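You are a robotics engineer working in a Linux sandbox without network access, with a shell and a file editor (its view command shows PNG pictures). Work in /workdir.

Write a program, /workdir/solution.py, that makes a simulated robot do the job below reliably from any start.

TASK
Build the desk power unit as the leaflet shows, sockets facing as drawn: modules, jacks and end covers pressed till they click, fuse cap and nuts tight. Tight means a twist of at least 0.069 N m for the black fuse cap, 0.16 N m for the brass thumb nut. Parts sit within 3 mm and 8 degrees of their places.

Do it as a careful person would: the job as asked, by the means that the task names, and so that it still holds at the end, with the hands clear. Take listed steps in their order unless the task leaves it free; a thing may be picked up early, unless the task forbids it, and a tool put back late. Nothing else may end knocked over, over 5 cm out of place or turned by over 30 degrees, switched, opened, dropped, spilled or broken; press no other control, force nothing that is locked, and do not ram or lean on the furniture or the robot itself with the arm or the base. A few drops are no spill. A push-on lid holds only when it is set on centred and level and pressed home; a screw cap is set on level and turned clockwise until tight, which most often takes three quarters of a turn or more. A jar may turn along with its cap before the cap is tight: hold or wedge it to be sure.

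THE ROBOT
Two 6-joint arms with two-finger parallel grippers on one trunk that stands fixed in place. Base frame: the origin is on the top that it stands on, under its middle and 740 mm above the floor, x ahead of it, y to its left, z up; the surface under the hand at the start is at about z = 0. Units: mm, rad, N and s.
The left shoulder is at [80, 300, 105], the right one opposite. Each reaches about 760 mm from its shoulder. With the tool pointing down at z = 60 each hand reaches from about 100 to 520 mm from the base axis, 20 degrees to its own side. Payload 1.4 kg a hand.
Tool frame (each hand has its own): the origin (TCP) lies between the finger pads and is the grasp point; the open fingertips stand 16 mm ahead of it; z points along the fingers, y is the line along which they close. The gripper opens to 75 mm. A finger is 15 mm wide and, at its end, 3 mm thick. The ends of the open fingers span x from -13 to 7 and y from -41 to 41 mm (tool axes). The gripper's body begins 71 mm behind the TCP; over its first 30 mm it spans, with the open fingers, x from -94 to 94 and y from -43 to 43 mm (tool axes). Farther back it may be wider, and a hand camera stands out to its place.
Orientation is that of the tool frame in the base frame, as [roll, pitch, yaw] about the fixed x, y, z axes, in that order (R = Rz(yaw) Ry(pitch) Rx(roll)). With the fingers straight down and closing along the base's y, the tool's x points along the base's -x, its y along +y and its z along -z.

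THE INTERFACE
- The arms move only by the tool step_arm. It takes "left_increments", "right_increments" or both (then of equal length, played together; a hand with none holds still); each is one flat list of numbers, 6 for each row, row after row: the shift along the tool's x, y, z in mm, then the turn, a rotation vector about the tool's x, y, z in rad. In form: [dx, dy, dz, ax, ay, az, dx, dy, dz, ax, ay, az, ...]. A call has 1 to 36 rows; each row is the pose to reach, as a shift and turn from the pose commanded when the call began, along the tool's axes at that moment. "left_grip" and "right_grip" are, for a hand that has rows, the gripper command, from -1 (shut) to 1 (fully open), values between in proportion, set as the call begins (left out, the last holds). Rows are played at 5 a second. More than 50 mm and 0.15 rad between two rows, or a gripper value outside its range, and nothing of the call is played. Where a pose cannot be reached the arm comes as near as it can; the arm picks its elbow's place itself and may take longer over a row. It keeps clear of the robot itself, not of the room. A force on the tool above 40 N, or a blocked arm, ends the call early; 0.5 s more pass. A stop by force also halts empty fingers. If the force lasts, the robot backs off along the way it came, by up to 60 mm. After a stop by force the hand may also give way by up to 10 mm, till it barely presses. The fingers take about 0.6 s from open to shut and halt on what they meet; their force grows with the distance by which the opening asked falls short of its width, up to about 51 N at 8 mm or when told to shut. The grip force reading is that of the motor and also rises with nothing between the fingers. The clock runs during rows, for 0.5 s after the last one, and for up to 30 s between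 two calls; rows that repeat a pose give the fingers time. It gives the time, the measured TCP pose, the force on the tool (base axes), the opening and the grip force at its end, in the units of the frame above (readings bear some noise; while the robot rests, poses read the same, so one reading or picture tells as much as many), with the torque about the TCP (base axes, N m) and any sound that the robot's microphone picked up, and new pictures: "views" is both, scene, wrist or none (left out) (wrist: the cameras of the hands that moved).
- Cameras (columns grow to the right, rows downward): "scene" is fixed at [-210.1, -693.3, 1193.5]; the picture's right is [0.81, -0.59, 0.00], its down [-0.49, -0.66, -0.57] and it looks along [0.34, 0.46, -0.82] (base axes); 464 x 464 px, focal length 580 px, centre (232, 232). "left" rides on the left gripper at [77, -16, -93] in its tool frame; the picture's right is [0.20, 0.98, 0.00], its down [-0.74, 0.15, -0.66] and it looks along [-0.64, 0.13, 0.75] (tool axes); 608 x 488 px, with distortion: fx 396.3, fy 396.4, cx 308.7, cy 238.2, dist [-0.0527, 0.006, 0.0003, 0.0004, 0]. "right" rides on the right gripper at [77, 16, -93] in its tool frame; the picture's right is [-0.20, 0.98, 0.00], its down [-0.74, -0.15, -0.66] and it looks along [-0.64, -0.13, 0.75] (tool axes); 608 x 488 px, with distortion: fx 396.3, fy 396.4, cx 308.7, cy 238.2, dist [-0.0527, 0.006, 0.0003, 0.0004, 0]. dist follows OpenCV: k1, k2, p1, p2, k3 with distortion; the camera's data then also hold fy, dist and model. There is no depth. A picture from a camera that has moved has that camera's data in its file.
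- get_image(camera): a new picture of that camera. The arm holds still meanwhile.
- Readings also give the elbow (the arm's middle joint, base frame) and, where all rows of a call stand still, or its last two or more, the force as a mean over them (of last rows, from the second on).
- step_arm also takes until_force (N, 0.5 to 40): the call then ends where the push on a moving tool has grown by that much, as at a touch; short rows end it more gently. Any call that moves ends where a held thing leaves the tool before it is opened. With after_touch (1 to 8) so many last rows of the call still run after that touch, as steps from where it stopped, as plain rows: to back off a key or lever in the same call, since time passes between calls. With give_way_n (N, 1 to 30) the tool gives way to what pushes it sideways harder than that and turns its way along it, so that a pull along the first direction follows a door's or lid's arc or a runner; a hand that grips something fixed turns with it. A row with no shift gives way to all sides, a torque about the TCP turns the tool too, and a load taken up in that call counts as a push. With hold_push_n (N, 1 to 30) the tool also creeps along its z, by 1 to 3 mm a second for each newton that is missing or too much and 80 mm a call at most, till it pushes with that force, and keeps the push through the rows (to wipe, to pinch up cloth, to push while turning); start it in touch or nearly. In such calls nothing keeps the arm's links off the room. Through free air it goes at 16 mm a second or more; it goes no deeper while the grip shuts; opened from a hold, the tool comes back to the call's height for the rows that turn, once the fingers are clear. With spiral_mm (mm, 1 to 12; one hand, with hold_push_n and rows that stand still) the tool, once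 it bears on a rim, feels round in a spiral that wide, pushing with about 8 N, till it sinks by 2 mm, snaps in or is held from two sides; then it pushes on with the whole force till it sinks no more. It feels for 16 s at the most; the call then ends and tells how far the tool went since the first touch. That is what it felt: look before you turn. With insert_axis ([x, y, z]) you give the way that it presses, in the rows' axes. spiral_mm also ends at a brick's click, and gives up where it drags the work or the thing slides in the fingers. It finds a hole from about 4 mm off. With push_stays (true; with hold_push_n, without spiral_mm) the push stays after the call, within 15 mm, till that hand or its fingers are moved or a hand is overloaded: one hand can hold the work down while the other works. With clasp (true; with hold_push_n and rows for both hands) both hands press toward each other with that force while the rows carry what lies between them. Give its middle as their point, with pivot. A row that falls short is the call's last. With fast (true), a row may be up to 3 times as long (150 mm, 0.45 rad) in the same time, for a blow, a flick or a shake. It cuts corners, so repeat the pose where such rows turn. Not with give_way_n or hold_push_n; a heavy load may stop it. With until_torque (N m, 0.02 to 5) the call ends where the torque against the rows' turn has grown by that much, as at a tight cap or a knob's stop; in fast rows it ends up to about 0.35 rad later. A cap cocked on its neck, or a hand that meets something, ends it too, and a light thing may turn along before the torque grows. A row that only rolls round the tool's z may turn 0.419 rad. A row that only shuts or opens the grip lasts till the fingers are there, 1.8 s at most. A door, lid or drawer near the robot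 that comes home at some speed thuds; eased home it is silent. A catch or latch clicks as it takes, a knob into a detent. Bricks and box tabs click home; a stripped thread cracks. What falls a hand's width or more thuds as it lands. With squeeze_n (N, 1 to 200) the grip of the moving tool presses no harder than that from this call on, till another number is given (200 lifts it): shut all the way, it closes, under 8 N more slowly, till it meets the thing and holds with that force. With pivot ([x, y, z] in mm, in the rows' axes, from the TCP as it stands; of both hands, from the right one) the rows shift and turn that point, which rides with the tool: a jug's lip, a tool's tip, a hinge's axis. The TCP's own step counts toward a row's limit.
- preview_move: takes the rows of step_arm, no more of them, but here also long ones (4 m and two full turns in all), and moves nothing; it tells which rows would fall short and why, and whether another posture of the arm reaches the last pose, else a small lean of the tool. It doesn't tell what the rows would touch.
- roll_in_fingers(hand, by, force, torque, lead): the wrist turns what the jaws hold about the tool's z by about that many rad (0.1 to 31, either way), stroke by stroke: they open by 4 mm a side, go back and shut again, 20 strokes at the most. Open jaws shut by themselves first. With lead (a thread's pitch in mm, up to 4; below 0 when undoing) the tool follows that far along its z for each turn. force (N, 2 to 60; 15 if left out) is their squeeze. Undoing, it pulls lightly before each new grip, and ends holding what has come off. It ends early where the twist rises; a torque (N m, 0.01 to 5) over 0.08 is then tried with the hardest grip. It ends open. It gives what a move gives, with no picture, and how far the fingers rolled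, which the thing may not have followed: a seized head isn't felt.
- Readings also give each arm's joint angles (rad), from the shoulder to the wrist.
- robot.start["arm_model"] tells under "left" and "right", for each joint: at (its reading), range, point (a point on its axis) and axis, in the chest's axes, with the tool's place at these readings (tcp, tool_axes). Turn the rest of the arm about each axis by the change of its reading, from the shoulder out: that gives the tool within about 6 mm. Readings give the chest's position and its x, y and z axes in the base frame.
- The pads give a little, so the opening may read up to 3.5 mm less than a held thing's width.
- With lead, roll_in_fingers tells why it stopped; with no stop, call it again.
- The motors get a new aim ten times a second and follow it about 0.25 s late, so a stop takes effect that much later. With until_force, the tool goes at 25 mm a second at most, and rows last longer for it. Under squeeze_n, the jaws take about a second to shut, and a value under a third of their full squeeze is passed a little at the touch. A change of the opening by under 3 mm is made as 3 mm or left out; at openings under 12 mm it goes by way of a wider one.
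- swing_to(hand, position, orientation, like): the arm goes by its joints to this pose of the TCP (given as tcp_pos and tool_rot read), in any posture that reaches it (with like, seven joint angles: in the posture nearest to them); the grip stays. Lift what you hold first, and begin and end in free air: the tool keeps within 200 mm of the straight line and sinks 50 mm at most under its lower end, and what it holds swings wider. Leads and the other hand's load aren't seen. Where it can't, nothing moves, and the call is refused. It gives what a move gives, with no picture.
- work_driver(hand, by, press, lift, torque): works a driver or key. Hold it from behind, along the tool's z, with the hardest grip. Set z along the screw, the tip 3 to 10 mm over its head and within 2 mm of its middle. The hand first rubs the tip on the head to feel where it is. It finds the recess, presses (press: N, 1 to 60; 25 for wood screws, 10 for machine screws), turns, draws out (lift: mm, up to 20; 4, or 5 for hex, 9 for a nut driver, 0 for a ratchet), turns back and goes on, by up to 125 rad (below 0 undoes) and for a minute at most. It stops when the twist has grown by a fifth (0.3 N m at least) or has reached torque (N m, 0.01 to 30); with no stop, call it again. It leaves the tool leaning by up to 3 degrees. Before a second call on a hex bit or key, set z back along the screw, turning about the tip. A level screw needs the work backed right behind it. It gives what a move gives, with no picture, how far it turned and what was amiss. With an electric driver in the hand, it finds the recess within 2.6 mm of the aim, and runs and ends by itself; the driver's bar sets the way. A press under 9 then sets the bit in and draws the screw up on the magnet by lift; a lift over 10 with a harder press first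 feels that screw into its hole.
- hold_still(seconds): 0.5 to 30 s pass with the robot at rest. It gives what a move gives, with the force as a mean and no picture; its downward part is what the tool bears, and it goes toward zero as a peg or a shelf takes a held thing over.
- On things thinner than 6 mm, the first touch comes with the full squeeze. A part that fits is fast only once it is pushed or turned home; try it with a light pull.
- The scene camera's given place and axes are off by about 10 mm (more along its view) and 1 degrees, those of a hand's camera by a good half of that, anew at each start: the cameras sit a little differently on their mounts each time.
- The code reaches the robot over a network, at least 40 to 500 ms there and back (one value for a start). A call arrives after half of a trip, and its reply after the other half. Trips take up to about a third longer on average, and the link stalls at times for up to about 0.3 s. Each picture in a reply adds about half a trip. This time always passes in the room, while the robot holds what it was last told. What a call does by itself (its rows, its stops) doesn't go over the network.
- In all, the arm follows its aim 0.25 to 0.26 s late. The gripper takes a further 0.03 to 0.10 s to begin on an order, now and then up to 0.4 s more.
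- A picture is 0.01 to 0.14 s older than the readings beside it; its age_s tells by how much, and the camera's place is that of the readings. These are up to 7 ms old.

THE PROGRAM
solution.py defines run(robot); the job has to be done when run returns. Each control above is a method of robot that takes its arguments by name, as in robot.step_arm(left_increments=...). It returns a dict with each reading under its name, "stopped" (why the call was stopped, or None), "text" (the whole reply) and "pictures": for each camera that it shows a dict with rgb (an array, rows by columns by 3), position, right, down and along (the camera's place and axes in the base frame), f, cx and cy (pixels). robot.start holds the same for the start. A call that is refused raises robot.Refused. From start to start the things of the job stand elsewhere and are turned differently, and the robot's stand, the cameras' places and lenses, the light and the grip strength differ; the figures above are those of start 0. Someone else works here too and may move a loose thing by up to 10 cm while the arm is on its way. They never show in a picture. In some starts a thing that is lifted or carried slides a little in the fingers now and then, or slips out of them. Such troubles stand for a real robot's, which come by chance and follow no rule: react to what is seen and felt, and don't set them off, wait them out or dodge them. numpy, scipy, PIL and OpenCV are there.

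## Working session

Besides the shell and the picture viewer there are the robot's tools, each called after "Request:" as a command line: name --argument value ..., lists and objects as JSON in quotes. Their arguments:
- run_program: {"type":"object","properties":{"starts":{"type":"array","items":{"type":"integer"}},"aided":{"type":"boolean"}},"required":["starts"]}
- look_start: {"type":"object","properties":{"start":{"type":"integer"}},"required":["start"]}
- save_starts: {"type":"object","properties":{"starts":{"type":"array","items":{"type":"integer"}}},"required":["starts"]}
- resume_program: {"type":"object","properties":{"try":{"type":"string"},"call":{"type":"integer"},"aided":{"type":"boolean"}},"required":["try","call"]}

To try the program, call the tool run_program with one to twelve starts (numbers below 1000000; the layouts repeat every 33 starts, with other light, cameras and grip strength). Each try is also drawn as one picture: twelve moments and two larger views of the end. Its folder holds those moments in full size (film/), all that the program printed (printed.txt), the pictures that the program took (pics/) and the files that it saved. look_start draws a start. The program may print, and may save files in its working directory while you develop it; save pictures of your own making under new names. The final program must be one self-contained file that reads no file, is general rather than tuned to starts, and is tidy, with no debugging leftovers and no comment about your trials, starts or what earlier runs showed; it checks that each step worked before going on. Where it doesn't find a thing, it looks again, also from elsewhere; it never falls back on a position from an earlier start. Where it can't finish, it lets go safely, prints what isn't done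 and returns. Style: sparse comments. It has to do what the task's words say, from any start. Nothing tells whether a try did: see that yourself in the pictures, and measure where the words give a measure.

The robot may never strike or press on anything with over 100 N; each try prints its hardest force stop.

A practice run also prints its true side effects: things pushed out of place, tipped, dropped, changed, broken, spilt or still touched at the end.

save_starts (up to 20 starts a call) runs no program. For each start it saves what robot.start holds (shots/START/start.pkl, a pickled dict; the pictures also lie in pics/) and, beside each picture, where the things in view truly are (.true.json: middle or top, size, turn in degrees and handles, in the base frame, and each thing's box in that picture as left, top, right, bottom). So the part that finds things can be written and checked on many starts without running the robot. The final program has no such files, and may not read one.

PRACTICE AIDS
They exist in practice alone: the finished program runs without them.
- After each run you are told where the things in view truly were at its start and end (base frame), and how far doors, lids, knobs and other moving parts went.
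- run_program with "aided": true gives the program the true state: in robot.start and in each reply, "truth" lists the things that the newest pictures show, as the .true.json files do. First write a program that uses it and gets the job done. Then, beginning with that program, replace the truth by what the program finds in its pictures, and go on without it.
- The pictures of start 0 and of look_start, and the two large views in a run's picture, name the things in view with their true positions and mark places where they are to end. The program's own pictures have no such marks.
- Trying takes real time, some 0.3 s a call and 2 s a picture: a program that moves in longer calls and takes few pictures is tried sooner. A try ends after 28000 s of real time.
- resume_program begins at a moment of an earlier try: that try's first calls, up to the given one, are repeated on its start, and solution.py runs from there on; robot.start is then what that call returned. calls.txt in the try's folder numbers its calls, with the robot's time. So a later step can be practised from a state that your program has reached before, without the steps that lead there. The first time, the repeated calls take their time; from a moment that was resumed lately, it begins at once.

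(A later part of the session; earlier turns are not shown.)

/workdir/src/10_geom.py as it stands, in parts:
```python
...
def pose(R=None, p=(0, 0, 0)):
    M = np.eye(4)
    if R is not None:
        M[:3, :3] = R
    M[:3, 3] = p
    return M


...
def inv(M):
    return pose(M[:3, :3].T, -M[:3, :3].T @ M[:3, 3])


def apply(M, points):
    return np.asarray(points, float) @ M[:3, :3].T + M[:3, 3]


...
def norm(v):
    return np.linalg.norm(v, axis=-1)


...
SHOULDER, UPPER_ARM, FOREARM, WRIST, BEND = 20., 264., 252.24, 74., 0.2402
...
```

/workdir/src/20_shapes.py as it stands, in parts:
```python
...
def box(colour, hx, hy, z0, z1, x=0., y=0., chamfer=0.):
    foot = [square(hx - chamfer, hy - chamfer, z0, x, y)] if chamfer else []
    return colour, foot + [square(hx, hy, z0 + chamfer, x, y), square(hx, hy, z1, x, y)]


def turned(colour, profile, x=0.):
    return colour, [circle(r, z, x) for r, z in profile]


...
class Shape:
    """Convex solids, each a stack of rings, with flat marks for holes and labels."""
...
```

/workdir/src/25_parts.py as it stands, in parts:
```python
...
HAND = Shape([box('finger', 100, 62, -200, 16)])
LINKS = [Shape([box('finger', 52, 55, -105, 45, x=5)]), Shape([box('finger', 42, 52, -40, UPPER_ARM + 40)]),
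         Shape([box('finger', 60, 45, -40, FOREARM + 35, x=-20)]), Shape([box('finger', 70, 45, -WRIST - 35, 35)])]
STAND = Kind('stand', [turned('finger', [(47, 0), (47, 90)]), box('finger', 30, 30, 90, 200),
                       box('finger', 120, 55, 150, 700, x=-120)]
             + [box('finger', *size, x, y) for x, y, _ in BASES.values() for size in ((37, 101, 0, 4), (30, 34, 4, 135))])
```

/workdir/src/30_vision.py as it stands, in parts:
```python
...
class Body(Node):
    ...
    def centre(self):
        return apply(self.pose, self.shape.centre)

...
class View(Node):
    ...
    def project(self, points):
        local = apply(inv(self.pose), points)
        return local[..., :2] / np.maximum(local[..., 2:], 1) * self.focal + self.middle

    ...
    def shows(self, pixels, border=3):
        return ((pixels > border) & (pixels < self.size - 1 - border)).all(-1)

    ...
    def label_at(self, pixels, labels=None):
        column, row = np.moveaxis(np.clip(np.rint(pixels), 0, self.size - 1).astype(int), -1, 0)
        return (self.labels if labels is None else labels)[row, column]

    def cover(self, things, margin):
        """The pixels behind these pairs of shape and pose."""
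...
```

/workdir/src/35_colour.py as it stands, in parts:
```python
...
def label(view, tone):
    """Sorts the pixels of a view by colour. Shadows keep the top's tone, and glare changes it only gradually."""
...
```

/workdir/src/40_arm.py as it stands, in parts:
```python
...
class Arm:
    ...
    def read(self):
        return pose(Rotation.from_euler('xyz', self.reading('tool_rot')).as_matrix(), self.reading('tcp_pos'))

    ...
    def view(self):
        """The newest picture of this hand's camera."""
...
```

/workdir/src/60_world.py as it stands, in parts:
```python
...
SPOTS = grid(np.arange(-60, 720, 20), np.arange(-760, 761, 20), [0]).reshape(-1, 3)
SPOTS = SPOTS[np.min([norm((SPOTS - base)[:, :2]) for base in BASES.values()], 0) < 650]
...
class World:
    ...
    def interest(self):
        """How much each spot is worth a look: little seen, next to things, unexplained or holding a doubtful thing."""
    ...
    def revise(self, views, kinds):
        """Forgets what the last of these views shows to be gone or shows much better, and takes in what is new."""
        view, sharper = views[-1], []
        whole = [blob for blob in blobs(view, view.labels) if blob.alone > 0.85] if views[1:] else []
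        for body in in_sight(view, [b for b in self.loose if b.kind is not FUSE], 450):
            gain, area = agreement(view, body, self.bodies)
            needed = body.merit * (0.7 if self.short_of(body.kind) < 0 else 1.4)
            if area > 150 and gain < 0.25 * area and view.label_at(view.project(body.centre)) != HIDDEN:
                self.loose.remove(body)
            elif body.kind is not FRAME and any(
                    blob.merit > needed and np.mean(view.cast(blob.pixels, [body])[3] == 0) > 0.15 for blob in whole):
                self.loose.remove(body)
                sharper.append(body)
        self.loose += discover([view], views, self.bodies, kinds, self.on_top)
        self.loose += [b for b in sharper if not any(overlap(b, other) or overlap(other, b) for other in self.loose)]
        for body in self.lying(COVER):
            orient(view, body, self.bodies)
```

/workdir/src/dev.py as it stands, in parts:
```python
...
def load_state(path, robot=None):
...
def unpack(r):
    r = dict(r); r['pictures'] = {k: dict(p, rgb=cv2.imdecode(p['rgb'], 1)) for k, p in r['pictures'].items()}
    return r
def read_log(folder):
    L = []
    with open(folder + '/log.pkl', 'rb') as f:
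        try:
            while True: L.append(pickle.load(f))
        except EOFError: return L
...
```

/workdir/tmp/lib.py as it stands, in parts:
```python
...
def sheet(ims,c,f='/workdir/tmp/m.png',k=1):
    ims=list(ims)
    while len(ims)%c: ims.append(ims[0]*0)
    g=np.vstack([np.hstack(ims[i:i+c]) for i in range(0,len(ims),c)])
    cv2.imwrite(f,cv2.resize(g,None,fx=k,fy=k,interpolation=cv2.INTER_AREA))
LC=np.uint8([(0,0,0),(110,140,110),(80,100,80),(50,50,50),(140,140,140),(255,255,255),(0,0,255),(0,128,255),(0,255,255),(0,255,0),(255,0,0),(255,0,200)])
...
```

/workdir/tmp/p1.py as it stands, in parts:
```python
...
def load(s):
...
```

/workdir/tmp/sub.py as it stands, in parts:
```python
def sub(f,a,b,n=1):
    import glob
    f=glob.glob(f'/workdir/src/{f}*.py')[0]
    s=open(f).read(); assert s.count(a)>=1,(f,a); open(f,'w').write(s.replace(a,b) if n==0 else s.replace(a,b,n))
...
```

```bash
cd /workdir && sed -n '/^#### STEP 1 /,/^#### STEP 2 /p' runs/029_start251/trace.txt | grep -nE "REVISE|trying|take|put|inspect" | cut -c1-190 | head -70; ls shots | head -50; cat src/dev.py | head -120
```

```text
5:  68 REVISE -thumb nut[ 125. -163.    7.] +thumb nut[ 126. -163.    7.]
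7:  69 REVISE -thumb nut[ 324. -179.    7.] +thumb nut[ 324. -179.    7.]
12:  73 REVISE -thumb nut[ 126. -162.    7.] +thumb nut[ 126. -162.    7.]
15:  75 REVISE -data module[ 577. -236.   20.] -thumb nut[ 324. -179.    7.] +data module[ 577. -237.   20.] +thumb nut[ 324. -179.    7.]
17:  76 REVISE -thumb nut[ 324. -179.    7.] +thumb nut[ 324. -179.    7.] +fuse cap[ 411. -376.   10.]
20:  78 REVISE -fuse cap[ 392. -184.   10.] -thumb nut[ 324. -179.    7.] -fuse cap[ 411. -376.   10.] +thumb nut[ 324. -179.    7.] +fuse cap[ 392. -184.   10.]
25:  82 REVISE -thumb nut[ 324. -179.    7.] +thumb nut[ 324. -179.    7.]
28:  84 REVISE -thumb nut[ 126. -162.    7.] +thumb nut[ 126. -162.    7.]
31:  86 REVISE -thumb nut[ 324. -180.    7.] +thumb nut[ 324. -179.    7.]
34:  88 REVISE -thumb nut[ 324. -179.    7.] +thumb nut[ 324. -179.    7.]
35:trying again: the fuse module is nowhere to be seen
38:  90 REVISE +fuse cap[217. 606.  10.]
40:  91 REVISE -fuse cap[ 392. -184.   10.] -thumb nut[ 125. -162.    7.] -thumb nut[ 324. -179.    7.] +thumb nut[ 324. -179.    7.] +thumb nut[ 125. -162.    7.] +fuse cap[ 391. -184.   10
42:  92 REVISE -fuse cap[216. 606.  10.] +fuse cap[117. 608.  10.]
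46:  95 REVISE -fuse cap[117. 608.  10.]
48:  96 REVISE -thumb nut[ 125. -162.    7.] +thumb nut[ 125. -162.    7.]
51:  98 REVISE -thumb nut[ 125. -162.    7.] +thumb nut[ 125. -162.    7.]
55:  101 REVISE -thumb nut[ 324. -179.    7.] +thumb nut[ 324. -179.    7.]
58:  103 REVISE -thumb nut[ 126. -162.    7.] +thumb nut[ 126. -162.    7.] +fuse cap[  2. -90.  10.]
60:  104 REVISE -thumb nut[ 324. -179.    7.] +thumb nut[ 324. -179.    7.]
64:  107 REVISE -fuse cap[ 392. -184.   10.] -thumb nut[ 324. -179.    7.] +thumb nut[ 324. -179.    7.] +fuse cap[ 392. -184.   10.]
66:  108 REVISE -thumb nut[ 125. -163.    7.] -fuse cap[  3. -89.  10.] +thumb nut[ 125. -162.    7.]
70:trying again: the fuse module is nowhere to be seen
72:  112 REVISE +fuse cap[ 441. -319.   10.]
74:  113 REVISE +fuse cap[265. 547.  10.]
76:  114 REVISE -thumb nut[ 324. -180.    7.] -fuse cap[ 392. -185.   10.] -fuse cap[ 441. -319.   10.] +thumb nut[ 324. -180.    7.] +fuse cap[ 392. -185.   10.]
78:  115 REVISE -fuse cap[264. 547.  10.]
80:  116 REVISE -thumb nut[ 125. -162.    7.] +thumb nut[ 125. -162.    7.]
83:  118 REVISE +fuse cap[366. 548.  10.]
85:  119 REVISE -fuse cap[365. 548.  10.]
91:  124 REVISE -thumb nut[ 324. -179.    7.] +thumb nut[ 324. -179.    7.]
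93:  125 REVISE -thumb nut[ 125. -162.    7.] +thumb nut[ 125. -162.    7.]
95:  126 REVISE -thumb nut[ 324. -179.    7.] +thumb nut[ 324. -179.    7.]
97:  127 REVISE +fuse cap[134. 682.  10.]
99:  128 REVISE -fuse cap[134. 682.  10.]
101:  129 REVISE -thumb nut[ 324. -179.    7.] +thumb nut[ 324. -180.    7.] +fuse cap[ 478. -435.   10.]
103:  130 REVISE -fuse cap[ 478. -435.   10.]
107:  133 REVISE +fuse cap[230. 667.  10.]
109:  134 REVISE -fuse cap[ 391. -185.   10.] -thumb nut[ 126. -162.    7.] +thumb nut[ 125. -162.    7.] +fuse cap[ 392. -185.   10.]
110:trying again: the fuse module is nowhere to be seen
112:  135 REVISE +fuse cap[ 371. -335.   10.]
115:  137 REVISE -thumb nut[ 324. -179.    7.] -fuse cap[ 392. -184.   10.] +thumb nut[ 324. -179.    7.] +fuse cap[ 392. -184.   10.] +fuse cap[ 541. -366.   10.]
117:  138 REVISE -fuse cap[ 372. -336.   10.] -fuse cap[ 541. -366.   10.]
119:  139 REVISE -fuse cap[230. 667.  10.]
122:  141 REVISE -thumb nut[ 324. -179.    7.] +thumb nut[ 324. -179.    7.]
125:  143 REVISE +fuse cap[ 82. 639.  10.]
127:  144 REVISE -fuse cap[ 81. 639.  10.]
129:  145 REVISE -thumb nut[ 324. -180.    7.] +thumb nut[ 324. -179.    7.]
132:  147 REVISE -thumb nut[ 324. -179.    7.] +thumb nut[ 324. -179.    7.]
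135:  149 REVISE -thumb nut[ 324. -180.    7.] +thumb nut[ 324. -179.    7.]
141:  154 REVISE -thumb nut[ 324. -180.    7.] +thumb nut[ 324. -180.    7.]
143:  155 REVISE -thumb nut[ 324. -180.    7.] +thumb nut[ 324. -180.    7.] +fuse cap[ 548. -423.   10.]
146:  157 REVISE -thumb nut[ 125. -162.    7.] -fuse cap[ 392. -185.   10.] +thumb nut[ 125. -163.    7.] +fuse cap[ 392. -185.   10.]
147:trying again: the fuse module is nowhere to be seen
151:  161 REVISE -thumb nut[ 324. -179.    7.] -fuse cap[ 392. -185.   10.] +thumb nut[ 323. -180.    7.] +fuse cap[ 391. -185.   10.] +fuse cap[ 334. -330.   10.]
153:  162 REVISE -fuse cap[ 548. -423.   10.] -thumb nut[ 324. -180.    7.] -fuse cap[ 392. -184.   10.] -fuse cap[ 334. -330.   10.] +fuse cap[ 392. -184.   10.] +thumb nut[ 323. -180.    7
157:  165 REVISE -fuse cap[ 559. -459.   10.]
160:  167 REVISE -thumb nut[ 125. -162.    7.] +thumb nut[ 125. -162.    7.]
162:  168 REVISE +fuse cap[432. 328.  10.]
164:  169 REVISE -fuse cap[ 392. -185.   10.] -thumb nut[ 323. -180.    7.] +fuse cap[ 392. -185.   10.] +thumb nut[ 323. -180.    7.]
166:  170 REVISE -fuse cap[432. 328.  10.]
168:  171 REVISE -thumb nut[ 125. -163.    7.] +thumb nut[ 125. -163.    7.]
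173:  175 REVISE -number module[ 471. -165.   11.] -thumb nut[ 324. -180.    7.] +number module[ 471. -165.   11.] +thumb nut[ 324. -180.    7.]
176:  177 REVISE +fuse cap[ 39. 646.  10.]
178:  178 REVISE -fuse cap[ 39. 646.  10.]
182:trying again: the fuse module is nowhere to be seen
184:  182 REVISE +fuse cap[233. -50.  10.]
187:  184 REVISE -thumb nut[ 125. -163.    7.] +thumb nut[ 125. -163.    7.]
189:  185 REVISE +fuse cap[127. 599.  10.]
191:  186 REVISE -fuse cap[127. 599.  10.] +fuse cap[-11. 588.  10.]
0
1
10
11
12
13
14
15
16
17
18
19
2
20
21
22
23
24
25
26
27
28
29
3
30
31
32
33
34
4
5
6
7
8
9


# ================= development harness
import pickle, time, os, sys, traceback, glob, resource
cv2.setNumThreads(1)
np.set_printoptions(precision=2, suppress=True, linewidth=200)
_G = globals()
def _named():
    d = {}
    for n, v in list(_G.items()):
        if isinstance(v, type) and v.__module__ == Kind.__module__: d['c' + n] = v
    ks = LOOSE + [HOUSING, FRAME, STAND, FUSE]
    for k in ks: d['k' + k.name] = k; d['s' + k.name] = k.shape
    for s in BOTH: d[f'kf{s}'] = FINGERS[s]; d[f'sf{s}'] = FINGERS[s].shape
    for i, s in enumerate([PALM, HAND] + LINKS): d[f'sx{i}'] = s
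    d["cc"] = Builder
    return d
def save_state(obj, path):
    ids = {id(v): n for n, v in _named().items()}
    class P(pickle.Pickler):
        def persistent_id(self, o): return 'robot' if isinstance(o, (Tap, Replay)) else ids.get(id(o))
    import gzip
    with gzip.open(path, 'wb', 1) as f: P(f).dump(obj)
def load_state(path, robot=None):
    d = _named(); d['robot'] = robot
    class U(pickle.Unpickler):
        def persistent_load(self, n): return d[n]
    import gzip
    b = U(gzip.open(path, 'rb')).load()
    b.__class__ = Builder
    for o, d in [(b, dict(origin=None, used=[], block_tries=3, width=0, lost=False, needed_fit=.6)), (b.rig, dict(clicks=0)), (b.world, dict(unit_fit=1))] + [(a, dict(bumps=[], command=a.read, hand=SPHERES * (1, -np.sign(BASES[a.side][1]), 1, 1, -np.sign(BASES[a.side][1])))) for a in b.rig.arms] + [(x, dict(certainty=0, score=0)) for x in b.world.bodies]:
        for k, v in d.items(): o.__dict__.setdefault(k, v)
    if not hasattr(b.world, 'far'): b.world.chart([])
    return b
def pack(r):
    r = dict(r); r['pictures'] = {k: dict(p, rgb=cv2.imencode('.png', np.uint8(p['rgb']))[1]) for k, p in r.get('pictures', {}).items()}
    return r
def unpack(r):
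    r = dict(r); r['pictures'] = {k: dict(p, rgb=cv2.imdecode(p['rgb'], 1)) for k, p in r['pictures'].items()}
    return r
def read_log(folder):
    L = []
    with open(folder + '/log.pkl', 'rb') as f:
        try:
            while True: L.append(pickle.load(f))
        except EOFError: return L
USUAL = ('time_s', 'left_', 'right_', 'left joints', 'right joints', 'chest ', 'picture', 'stops so far', 'truth', 'hardest press')
class Tap:
    def __init__(s, robot, n=0):
        s.robot, s.start, s.n, s.Refused = robot, robot.start, n, robot.Refused
        s.f = open('log.pkl', 'wb'); pickle.dump((n, 'start', {}, pack(s.start)), s.f)
    def __getattr__(s, name):
        def call(**kw):
            try: r = getattr(s.robot, name)(**kw)
            except s.Refused as e:
                print('REFUSED', name, e); raise
            s.n += 1; pickle.dump((s.n, name, kw, pack(r)), s.f); s.f.flush()
            odd = [l for l in r['text'].split('\n') if not l.startswith(USUAL) and l.strip()]
            if odd: print(f'   [{s.n}]', ' | '.join(odd)[:400])
            return r
        return call
class Replay:
    class Refused(Exception): pass
    class End(BaseException): pass
    def __init__(s, folder, n=None, last=1e9):
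        s.L = {e[0]: e for e in read_log(folder)}; s.n = min(s.L) if n is None else n; s.start = unpack(s.L[s.n][3]); s.last = last
    def __getattr__(s, name):
        def call(**kw):
            s.n += 1
            if s.n not in s.L or s.n > s.last: raise s.End()
            return unpack(s.L[s.n][3])
        return call
def draw(view, traces, k=1, text=''):
    im = (255 * np.clip(view.rgb[..., ::-1] / 230, 0, 1) ** .7).astype(np.uint8)
    im = cv2.resize(im, None, fx=k, fy=k, interpolation=cv2.INTER_CUBIC)
    for t in traces:
        px = view.project(apply(t.body.pose, t.points)); tr = t.match(.9)[1] if hasattr(t, 'found') else np.ones(len(px))
        for p, w in zip(px, tr): cv2.circle(im, tuple(int(v) for v in ((p + .5) * k - .5) * 16), 14, (0, 255, 0) if w > .5 else (0, 0, 255), -1, cv2.LINE_AA, 4)
    im = im[::-1, ::-1].copy(); cv2.putText(im, text, (4, 16), 0, .5, (0, 255, 255), 1)
    return im
def tw(M): return to_twist(M) * [1, 1, 1, 57.3, 57.3, 57.3]
def checkpoint(b, tag=''):
    if isinstance(b.rig.robot, Tap):
        save_state(b, f'ck_{b.rig.robot.n}.pkl')
    print(f'== checkpoint {b.rig.robot.n} {tag} t={b.rig.reply["time_s"]} cpu={time.process_time():.0f} mem={resource.getrusage(0).ru_maxrss // 1024}')
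def resume(robot):
    """the state saved at the moment that robot.start shows"""
    best = None
    for f in sorted(glob.glob(open('/workdir/tmp/resume.txt').read().strip())):
        b = load_state(f); r = b.rig.reply
        d = sum(np.abs(np.array(r[k]) - robot.start[k]).sum() for k in ('left_tcp_pos', 'right_tcp_pos', 'time_s'))
        if best is None or d < best[0]: best = d, f, b
    d, f, b = best
    print('resume', f, round(d, 1))
    b.rig.robot = Tap(robot, int(f.split('_')[-1][:-4])); b.rig.reply = robot.start
    for a in b.rig.arms:
        if not hasattr(a, 'command'): a.command = a.read
    return b
def _wrap(cls, name, after):
    f = getattr(cls, name)
    def g(self, *a, **k):
        pre = after(self, *a, **k); next(pre)
        r = f(self, *a, **k)
        try: pre.send(r)
        except StopIteration: pass
        return r
    setattr(cls, name, g)
def _n(arm): return arm.rig.robot.n
def snap(view, bodies, tag):
    if not isinstance(view.arm.rig.robot, Tap) and not os.environ.get('SNAP'): return
    hand = view.hand; view.hand = [h for h in hand if not any(h[0] is b.shape for b in bodies)]
    T = [t for t in (Trace(view, b, bodies) for b in in_sight(view, bodies, 400)) if len(t.edge) > 3]
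    for t in T: t.search(3)
    view.hand = hand
    cv2.imwrite(os.environ.get('SNAP', '') + f'v{_n(view.arm):03d}.jpg', draw(view, T, text=f'{_n(view.arm)} {tag}'), [1, 88])
def _look(self, arm):
    yield_ = yield
    print(f'  {_n(arm)} look {arm.side[0]} slack', (arm.slack * [1, 1, 1, 57, 57, 57]).round(1), f'unit {self.world.unit_fit:.2f}', tw(self.world.built[0].pose)[[0, 1, 5]].round(1))
    snap(yield_, self.world.bodies + [arm.held] * bool(arm.held), 'look')
def _load(self, arm, view):
```

View /workdir/runs/029_start251/film.png

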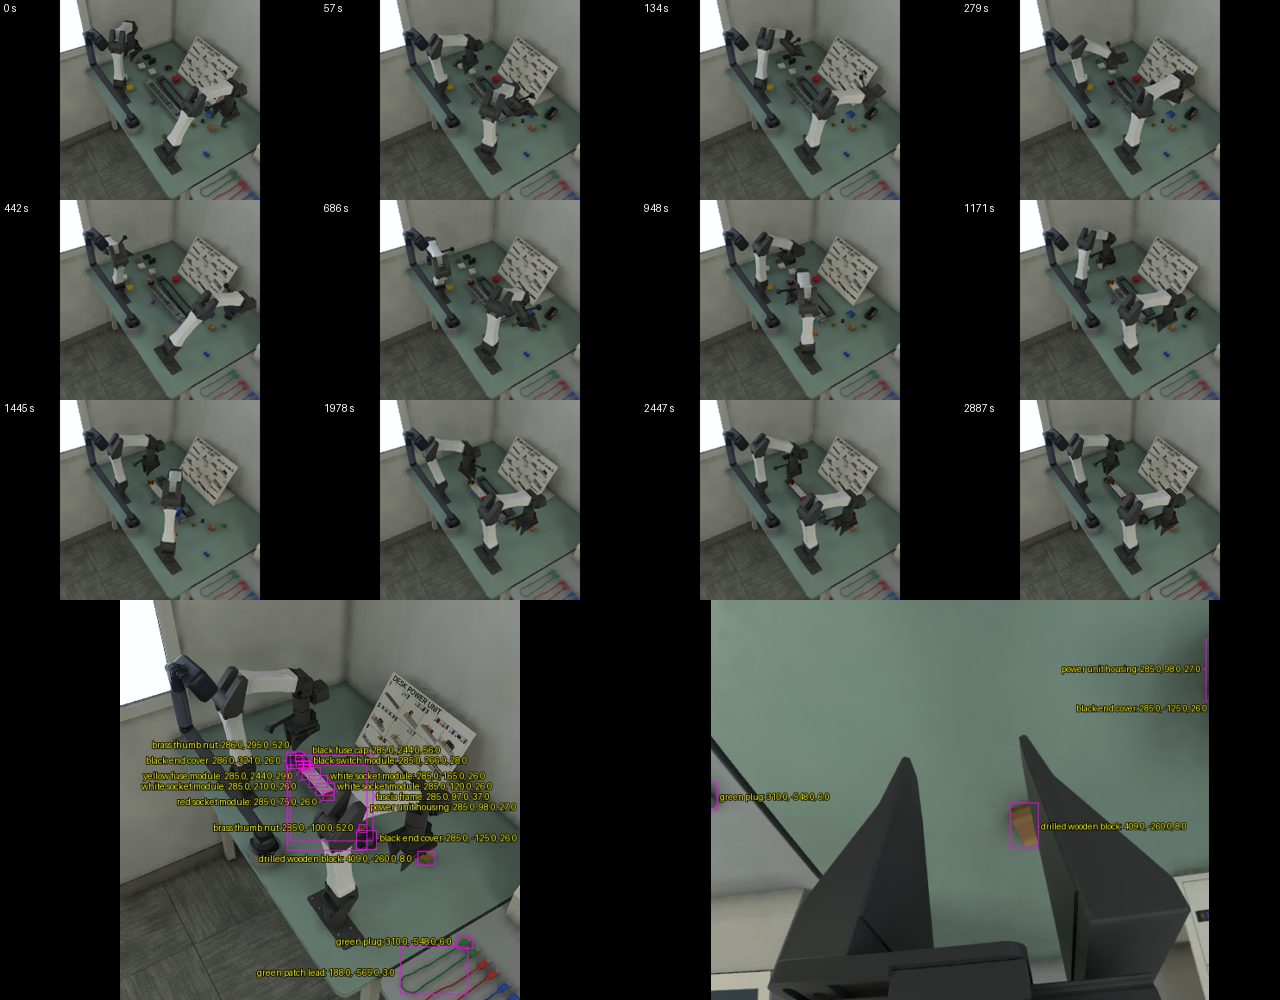

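```bash
cd /workdir && sed -n '/^#### STEP 1 /,/^#### STEP 2 /p' runs/029_start251/trace.txt | grep -E -A70 "\+fuse module" | grep -v "REVISE -thumb" | cut -c1-190 | head -60; cat tmp/lib.py; python3 - <<'E'
import json,glob
for f in glob.glob('/workdir/shots/20/**/*.true.json',recursive=True):
    d=json.load(open(f))
    d=d if isinstance(d,list) else d.get('things',d)
    for t in d:
        if 'fuse' in str(t)[:80]: print(f[-25:],str(t)[:250])
E
```

```text
 take fuse module at [144. 329.  11.] up 0.0 left tilt 37 w 45 cost 3.3 via [[180.0, -80.0]]
  278 travel r [ 261. -300.  120.] miss [0.7 0.4 0.4]
  279 travel l [169. 359.  68.] miss [1.1 1.8 1.6]
  279 look l slack [ 0.5  1.7  0.6  0.9 -0.   0.9] unit 0.81 [284.2  97.9 -90.3]
  279 inspect fuse module True [ 0.   -0.   -0.    0.01  0.   -0.  ] fuse module 1.12
   [280] left hand out of reach, approached as far as the arm can: row 6 (row 6: the arm would meet the robot's body; short by 9.0 mm and 0.0 rad)
trying again: the left hand fell short
  282 glide [197.6 370.7 109.1] miss [ 0.2  2.4 -1.4] [-0.1  0.2 -0.2] F [-0.4, -1.1, -1.0]
 take fuse module at [145. 328.  11.] up 0.0 left tilt 37 w 45 cost 3.9 via [[180.0, -80.0]]
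  283 travel l [171. 357.  69.] miss [ 1.8 -0.4  1.2]
  283 look l slack [0.6 1.2 0.5 1.  0.  0.9] unit 0.81 [284.4  97.9 -90.4]
  283 inspect fuse module True [ 0.    0.01  0.    0.03  0.   -0.  ] fuse module 1.1
   [284] left hand out of reach, approached as far as the arm can: row 7 (row 7: the arm would meet the robot's body; short by 5.0 mm and 0.0 rad)
  284 glide [151.  348.   31.3] miss [1.3 1.  5.9] [0.1 0.  0.3] F [-0.4, -0.1, 1.1]
   [285] left hand out of reach, approached as far as the arm can: row 1 (row 1: the arm would meet the robot's body; short by 4.0 mm and 0.0 rad)
  285 glide [150.9 347.9  31.3] miss [1.2 0.9 5.9] [0.1 0.  0.3] F [1.2, 0.0, 1.1]
   [286] left hand out of reach, approached as far as the arm can: row 1 (row 1: the arm would meet the robot's body; short by 3.0 mm and 0.0 rad)
  286 glide [151.1 347.8  30.8] miss [1.4 0.8 5.4] [0.1 0.  0.2] F [0.1, -0.3, 1.8]
   [287] left hand out of reach, approached as far as the arm can: row 2 (row 2: the arm would meet the robot's body; short by 4.0 mm and 0.0 rad)
  287 glide [151.1 347.7  30.8] miss [1.4 0.7 5.4] [0.1 0.  0.1] F [-0.4, 0.3, 0.8]
trying again: the left hand does not get down to the fuse module
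  289 glide [203.3 375.2 110.1] miss [-0.9 -0.6 -1. ] [-0.   0.  -0.4] F [-1.4, -1.2, -0.4]
 take fuse module at [145. 328.  11.] up 0.0 left tilt 37 w 45 cost 4.8 via [[180.0, -80.0]]
  290 travel l [170. 356.  69.] miss [ 0.9 -0.7  1.7]
  290 look l slack [0.7 1.1 0.7 0.8 0.1 0.9] unit 0.81 [284.4  98.1 -90.4]
  290 inspect fuse module True [ 0.  0. -0.  0.  0. -0.] fuse module 1.1
   [291] left hand out of reach, approached as far as the arm can: row 8 (row 8: the arm would meet the robot's body; short by 4.0 mm and 0.0 rad)
  291 glide [151.2 347.3  28.5] miss [1.3 0.2 3.1] [-0.1  0.2  0.3] F [0.6, -0.2, 0.3]
   [292] left hand out of reach, approached as far as the arm can: row 2 (row 2: the arm would meet the robot's body; short by 4.0 mm and 0.0 rad)
  292 glide [151.2 347.4  28.5] miss [1.3 0.3 3.1] [-0.1  0.1  0.4] F [0.4, -0.9, 1.2]
  293 glide [151.2 347.4  28.5] miss [1.3 0.3 3.1] [-0.1  0.1  0.4] F [-0.4, -0.7, 0.5]
  294 glide [151.2 347.4  28.5] miss [1.3 0.3 3.1] [-0.1  0.1  0.4] F [-0.1, 0.4, 1.2]
  295 wait (5, 0) {'squeeze_n': 45} moved [ 0.  -0.1 -0.4] gap 44.2 45.3 F [-0.8, -1.1, 1.6]
  296 glide [173.8 358.5  74.7] miss [ 0.4 -0.3  1.6] [ 0.3 -0.1 -0.3] F [-0.5, 0.1, -1.4]
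  296 load gap -0.5 sup 0.95 moved [ 0.72  0.51  0.29 -0.16  0.3   0.42]
 put [180. -80.   0.] up 1.0 tipped 0 tilt -53
  297 travel l [163. -82.  86.] miss [-0.1 -1.6  2.5]
  297 load gap -0.5 sup 0.95 moved [-0.07 -0.03  0.13  0.04  0.27  0.  ]
  297 look l slack [ 0.2  0.2 -1.8  0.1  0.6  0.2] unit 0.80 [284.4  98.2 -90.4]
  298 glide [164.8 -80.3  45. ] miss [2.2 0.1 1.4] [0.2 0.1 0.1] F [-1.2, -0.3, 1.9]
  300 glide [170.6 -79.8  87.6] miss [ 2.8  0.6 -2.1] [ 0.1 -0.  -0. ] F [0.1, -0.7, -1.8]
 take fuse module at [182. -80.  23.] up 1.0 left tilt 0 w 45 cost 0.2 via []
  301 travel l [186. -79.  81.] miss [4.3 0.5 0.6]
  301 look l slack [-2.4  0.3 -0.1  0.1  0.8 -0.2] unit 0.00 [284.4  98.2 -90.4]
  301 inspect fuse module True [ 0.   -0.    0.    0.    0.   -0.01] fuse module 1.33
  302 glide [181.3 -78.4  38.8] miss [-1.6  1.8  0.4] [-0.2  0.3 -0.2] F [-0.1, -0.5, 1.5]
  303 glide [182.5 -80.2  37.5] miss [-0.5  0.  -0.9] [-0.1  0.3 -0.1] F [-0.2, 2.4, -0.7]
  304 wait (5, 0) {'squeeze_n': 45} moved [-0.2 -0.9  0.6] gap 44.5 44.7 F [0.3, -3.0, 3.1]
  305 glide [181.8 -82.4  80.4] miss [-0.5 -1.3 -2.6] [ 0.1  0.1 -0.1] F [0.7, -0.1, -1.9]
  305 load gap -0.2 sup 0.83 moved [-1.04  0.42 -0.26  0.19  0.18  0.03]
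  306 travel l [285. 244.  81.] miss [ 0.1 -0.9 -1.1]
  306 load gap -0.2 sup 0.90 moved [-0.07  0.04  0.01  0.01  0.05  0.03]
  306 look l slack [-2.   1.  -1.5  0.4  0.4  0.1] unit 0.80 [283.6  97.8 -90.5]
  306 sight [ 2.7  1.4 38.2] tilt [0.4 0.6]
  307 glide [285.2 242.9  68.4] miss [ 0.8 -1.2 -0.3] [ 0.3  0.3 -0. ] F [0.4, -1.6, 0.3]
  307 load gap -0.2 sup 0.88 moved [ 0.03 -0.01  0.02 -0.01  0.11  0.02]
  307 look l slack [-2.1  0.8 -0.9  0.5  0.3  0.3] unit 0.82 [283.7  97.5 -90.6]
  307 sight [ 1.2  0.1 24.1] tilt [0.4 0.4]
  308 glide [284.6 243.8  66.3] miss [-0.  -0.1 -0.9] [ 0.3  0.3 -0.2] F [0.9, -0.6, -0.2]
  309 glide [284.8 243.7  66.4] miss [ 0.1 -0.2 -0.8] [ 0.2  0.  -0.2] F [-0.2, 0.0, -0.7]
import os
os.environ['OMP_NUM_THREADS']=os.environ['OPENBLAS_NUM_THREADS']='1'
import pickle,glob,json,time,sys
for f in sorted(glob.glob('/workdir/src/[0-9]*.py'))+['/workdir/src/dev.py']: exec(compile(open(f).read(),f,'exec'))
def pose_of(r,h): return pose(Rotation.from_euler('xyz',r[h+'_tool_rot']).as_matrix(),r[h+'_tcp_pos'])
def sheet(ims,c,f='/workdir/tmp/m.png',k=1):
    ims=list(ims)
    while len(ims)%c: ims.append(ims[0]*0)
    g=np.vstack([np.hstack(ims[i:i+c]) for i in range(0,len(ims),c)])
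    cv2.imwrite(f,cv2.resize(g,None,fx=k,fy=k,interpolation=cv2.INTER_AREA))
LC=np.uint8([(0,0,0),(110,140,110),(80,100,80),(50,50,50),(140,140,140),(255,255,255),(0,0,255),(0,128,255),(0,255,255),(0,255,0),(255,0,0),(255,0,200)])
def plan_view(w,text=''):
    im=np.zeros(CELLS+(3,),np.uint8);im[w.inside>0]=(70,90,70);im[(w.votes>.3)]+=np.uint8((40,50,40));im[(w.votes<-.3)&(w.inside<0)]=(0,0,70)
    for b in [w.stand]+w.bodies:
        for s,p in zip(b.shape.solids,b.shape.paints[b.shape.starts]): fill(im,cells(apply(b.pose,s)),tuple(PALETTE[p][::-1]*1.25))
    im=im[::-1,::-1][50:-50,40:-40].copy();cv2.putText(im,text,(4,26),0,1,(0,255,255),2)
    return im
def at_call(run,ck,n):
    """state of a checkpoint with the reply of call n"""
    b=load_state(f'/workdir/runs/{run}/ck_{ck}.pkl'); b.rig.robot=Replay('/workdir/runs/'+run,n); b.rig.reply=b.rig.robot.start
    for a in b.rig.arms: a.slack=np.zeros(6); a.command=a.read
    return b
/pics/000_scene.true.json {'name': 'cartridge fuse', 'centre': [409.0, -260.0, 21.0], 'size': [6.0, 6.0, 32.0], 'yaw': -75.0, 'tilt': 0, 'foot_top_z': [5.0, 37.0]}
/pics/000_scene.true.json {'name': 'yellow fuse module', 'centre': [145.0, 327.0, 11.0], 'size': [22.0, 45.0, 46.0], 'yaw': -103.0, 'tilt': 90, 'foot_top_z': [0.0, 22.0], 'box': [154, 156, 171, 172]}
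/pics/000_scene.true.json {'name': 'black fuse cap', 'centre': [393.0, -185.0, 10.0], 'size': [21.0, 21.0, 20.0], 'yaw': -23.0, 'tilt': 0, 'foot_top_z': [0.0, 20.0], 'box': [318, 269, 328, 280]}
/pics/000_right.true.json {'name': 'cartridge fuse', 'centre': [409.0, -260.0, 21.0], 'size': [6.0, 6.0, 32.0], 'yaw': -75.0, 'tilt': 0, 'foot_top_z': [5.0, 37.0], 'box': [360, 102, 379, 131]}
/pics/000_right.true.json {'name': 'yellow fuse module', 'centre': [145.0, 327.0, 11.0], 'size': [22.0, 45.0, 46.0], 'yaw': -103.0, 'tilt': 90, 'foot_top_z': [0.0, 22.0]}
/pics/000_right.true.json {'name': 'black fuse cap', 'centre': [393.0, -185.0, 10.0], 'size': [21.0, 21.0, 20.0], 'yaw': -23.0, 'tilt': 0, 'foot_top_z': [0.0, 20.0], 'box': [472, 11, 527, 63]}
0/pics/000_left.true.json {'name': 'cartridge fuse', 'centre': [409.0, -260.0, 21.0], 'size': [6.0, 6.0, 32.0], 'yaw': -75.0, 'tilt': 0, 'foot_top_z': [5.0, 37.0]}
0/pics/000_left.true.json {'name': 'yellow fuse module', 'centre': [145.0, 327.0, 11.0], 'size': [22.0, 45.0, 46.0], 'yaw': -103.0, 'tilt': 90, 'foot_top_z': [0.0, 22.0]}
0/pics/000_left.true.json {'name': 'black fuse cap', 'centre': [393.0, -185.0, 10.0], 'size': [21.0, 21.0, 20.0], 'yaw': -23.0, 'tilt': 0, 'foot_top_z': [0.0, 20.0]}
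```

```bash
cd /workdir/tmp && cat > a1.py <<'E'
exec(open('lib.py').read())
b=load_state('/workdir/runs/029_start251/ck_35.pkl')
for x in b.world.loose: print(x.kind.name, x.centre.round(0), round(1/x.merit) if x.merit else None, round(x.score,2))
w=b.world
i=np.argsort(norm(SPOTS-(145,327,0)))[:5]; print(w.seen[i], w.interest()[i], w.interest().sum(), (w.interest()>.02*w.interest().max()).sum())
L=read_log('/workdir/runs/029_start251')
ims=[]
for n,name,kw,r in L:
    if n>278: break
    for side,p in r['pictures'].items():
        if side=='scene': continue
        b.rig.reply=unpack(r); a=[a for a in b.rig.arms if a.side==side][0]; a.slack=np.zeros(6)
        v=a.view(); px=v.project(np.array([145,327,11.]))
        loc=apply(inv(v.pose),np.array([145,327,11.]))
        if v.shows(px) and loc[2]>0:
            label(v,a.tone)
            print(n,side,px.round(),round(norm(loc)),v.label_at(px))
            if v.label_at(px)>0:
                im=cv2.getRectSubPix(v.rgb[...,::-1].copy(),(160,160),tuple(px)); lb=cv2.getRectSubPix(LC[v.labels],(160,160),tuple(px.round()))
                cv2.putText(im,str(n),(4,16),0,.5,(0,255,255),1); ims.append(np.vstack([im,lb]))
sheet(ims[:23]+ims[-1:],8)
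E
python3 a1.py | cut -c1-150 | head -70; grep -n "+fuse module" ../runs/029_start251/trace.txt | cut -c1-200
```

```text
fascia frame [374. 105.   8.] None 0.0
wooden block [ 408. -260.    8.] 242 1.27
blue jack [ 259. -391.    7.] 259 1.25
thumb nut [ 126. -162.    7.] 301 1.29
white socket [360. 382.  20.] 301 1.36
purple jack [210. 121.   7.] 305 1.15
orange jack [ 195. -174.    7.] 313 1.29
green jack [ 482. -283.    7.] 332 1.24
number module [ 472. -165.   11.] 358 1.23
switch module [500. 378.  11.] 379 1.14
red socket [467. 223.  20.] 417 1.23
data module [ 577. -237.   20.] 454 1.25
end cover [431. 505.  19.] 258 1.15
end cover [430. 592.   9.] 300 1.05
thumb nut [159. 336.  12.] 2010 0.45
charger module [335. 576.  20.] 308 1.01
thumb nut [ 324. -179.    7.] 258 1.21
fuse cap [ 392. -184.   10.] 288 1.2
white socket [153. 433.  20.] 279 1.08
white socket [325. 482.  20.] 290 1.29
[2.   2.   3.94 3.89 0.  ] [1.81 1.81 0.67 0.68 0.  ] 273.59419974773976 498
6 left [ 45. 389.] 323 0
17 right [114. 431.] 434 0
21 left [ 59. 342.] 290 8
24 left [ 59. 443.] 372 0
26 right [456. 282.] 328 0
28 left [148. 294.] 304 8
29 left [15. 96.] 276 8
33 right [409. 262.] 358 0
35 right [351. 247.] 366 0
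67 left [ 53. 206.] 263 8
71 left [561. 387.] 342 8
72 left [ 97. 331.] 346 8
74 right [476. 302.] 380 0
77 left [ 18. 290.] 293 8
79 left [  7. 305.] 353 8
83 left [144. 277.] 285 8
92 left [495. 119.] 285 8
93 left [450. 452.] 381 0
95 left [509. 193.] 306 8
100 left [574. 392.] 315 8
102 left [540. 266.] 315 8
108 right [523. 427.] 560 0
110 left [553. 358.] 302 8
113 left [522. 371.] 367 8
115 left [394. 321.] 344 8
118 left [573. 423.] 431 0
119 left [594. 183.] 339 8
123 left [444. 372.] 339 8
128 left [539. 279.] 345 8
136 left [482. 383.] 405 0
139 left [556. 117.] 316 8
140 left [489. 419.] 291 0
143 left [506. 152.] 264 8
146 left [ 74. 272.] 239 8
148 left [574. 305.] 310 8
153 left [108. 160.] 246 8
156 left [ 50. 352.] 263 8
160 left [533. 395.] 333 8
164 left [450. 216.] 279 8
168 left [538. 291.] 360 8
170 left [584. 342.] 337 8
173 left [434. 312.] 299 8
174 left [573. 383.] 338 8
178 left [ 68. 475.] 383 0
180 left [585. 274.] 352 8
183 left [589. 353.] 339 8
185 left [469. 211.] 290 8
186 left [536. 155.] 264 8
189 left [514. 395.] 284 8
436:  277 REVISE -thumb nut[155. 337.  12.] -orange jack[153. 315.   7.] +fuse module[144. 329.  11.] +fuse cap[401. 384.  10.]
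```

View /workdir/tmp/m.png

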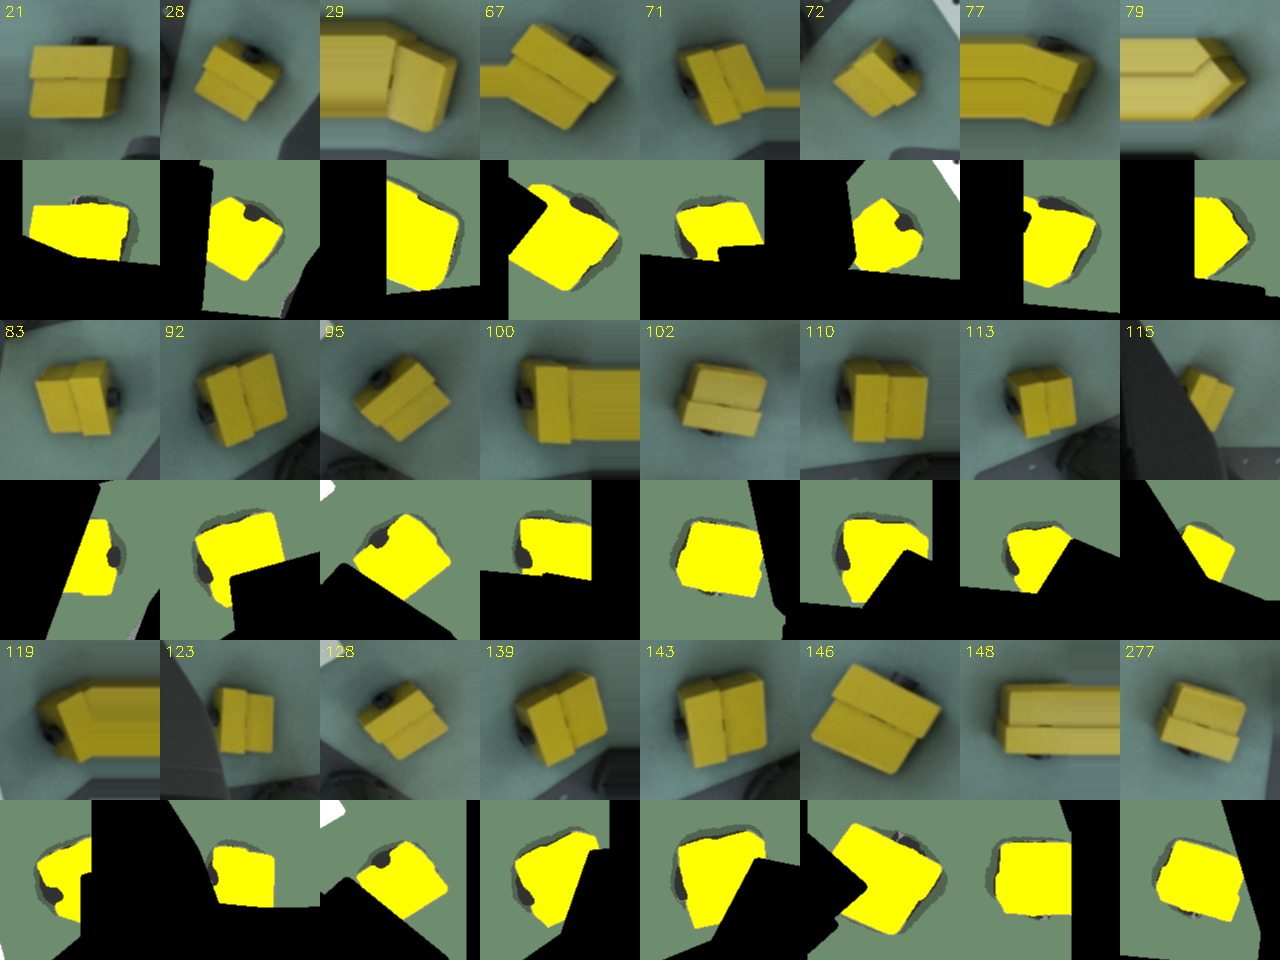

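```bash
cd /workdir/tmp && cat > a2.py <<'E'
exec(open('lib.py').read())
b=load_state('/workdir/runs/029_start251/ck_35.pkl')
L={e[0]:e[3] for e in read_log('/workdir/runs/029_start251')}
ims=[]
for n in map(int,sys.argv[1:]):
    r=L[n]
    for side,p in r['pictures'].items():
        b.rig.reply=unpack(r); a=[a for a in b.rig.arms if a.side==side][0]; a.slack=np.zeros(6)
        v=a.view(); label(v,a.tone)
        im=(255*(v.rgb[...,::-1]/230).clip(0,1)**.6).astype(np.uint8).copy()
        for k,(s,at) in enumerate(v.hand):
            m=np.uint8(v.cover([(s,v.pose@at)],1)); c=cv2.findContours(m,cv2.RETR_LIST,cv2.CHAIN_APPROX_SIMPLE)[0]
            col=(0,0,255) if s is LINKS[0] else (0,255,0) if s is LINKS[1] else (255,255,0) if s is STAND.shape else (255,0,255)
            cv2.drawContours(im,c,-1,col,1)
        cv2.putText(im,str(n),(4,16),0,.5,(0,255,255),1); ims.append(im)
sheet(ims,3,k=.7)
E
python3 a2.py 83 92 110 143 90 113
```

```text
(no output)
```

View /workdir/tmp/m.png

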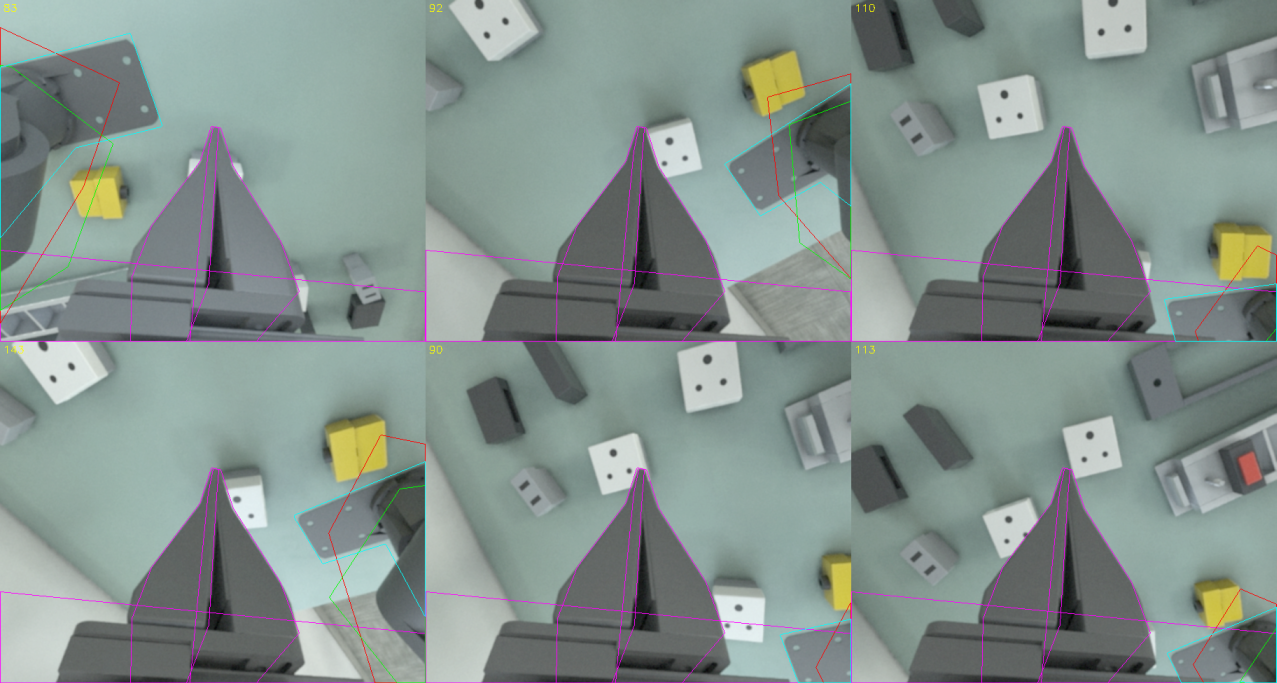

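```bash
cd /workdir/tmp && cat sub.py && python3 - <<'E'
from sub import *
sub('25',"LINKS = [Shape([box('finger', 52, 55, -105, 45, x=5)]), Shape([box('finger', 42, 52, -40, UPPER_ARM + 40)]),",
"LINKS = [Shape([turned('finger', [(38, -105), (44, 45)])]), Shape([box('finger', 37, 48, -36, UPPER_ARM + 40)]),")
sub('60',"if blob.alone > 0.85] if views[1:] else []","if blob.alone > 0.5] if views[1:] else []")
E
python3 a2.py 83 92 110 143 21 28 72 67 146
```

```text
def sub(f,a,b,n=1):
    import glob
    f=glob.glob(f'/workdir/src/{f}*.py')[0]
    s=open(f).read(); assert s.count(a)>=1,(f,a); open(f,'w').write(s.replace(a,b) if n==0 else s.replace(a,b,n))
def cut(f,a,b,new):
    import glob
    f=glob.glob(f'/workdir/src/{f}*.py')[0]
    s=open(f).read(); i=s.index(a); j=s.index(b,i+1) if b else len(s); open(f,'w').write(s[:i]+new+s[j:])
```

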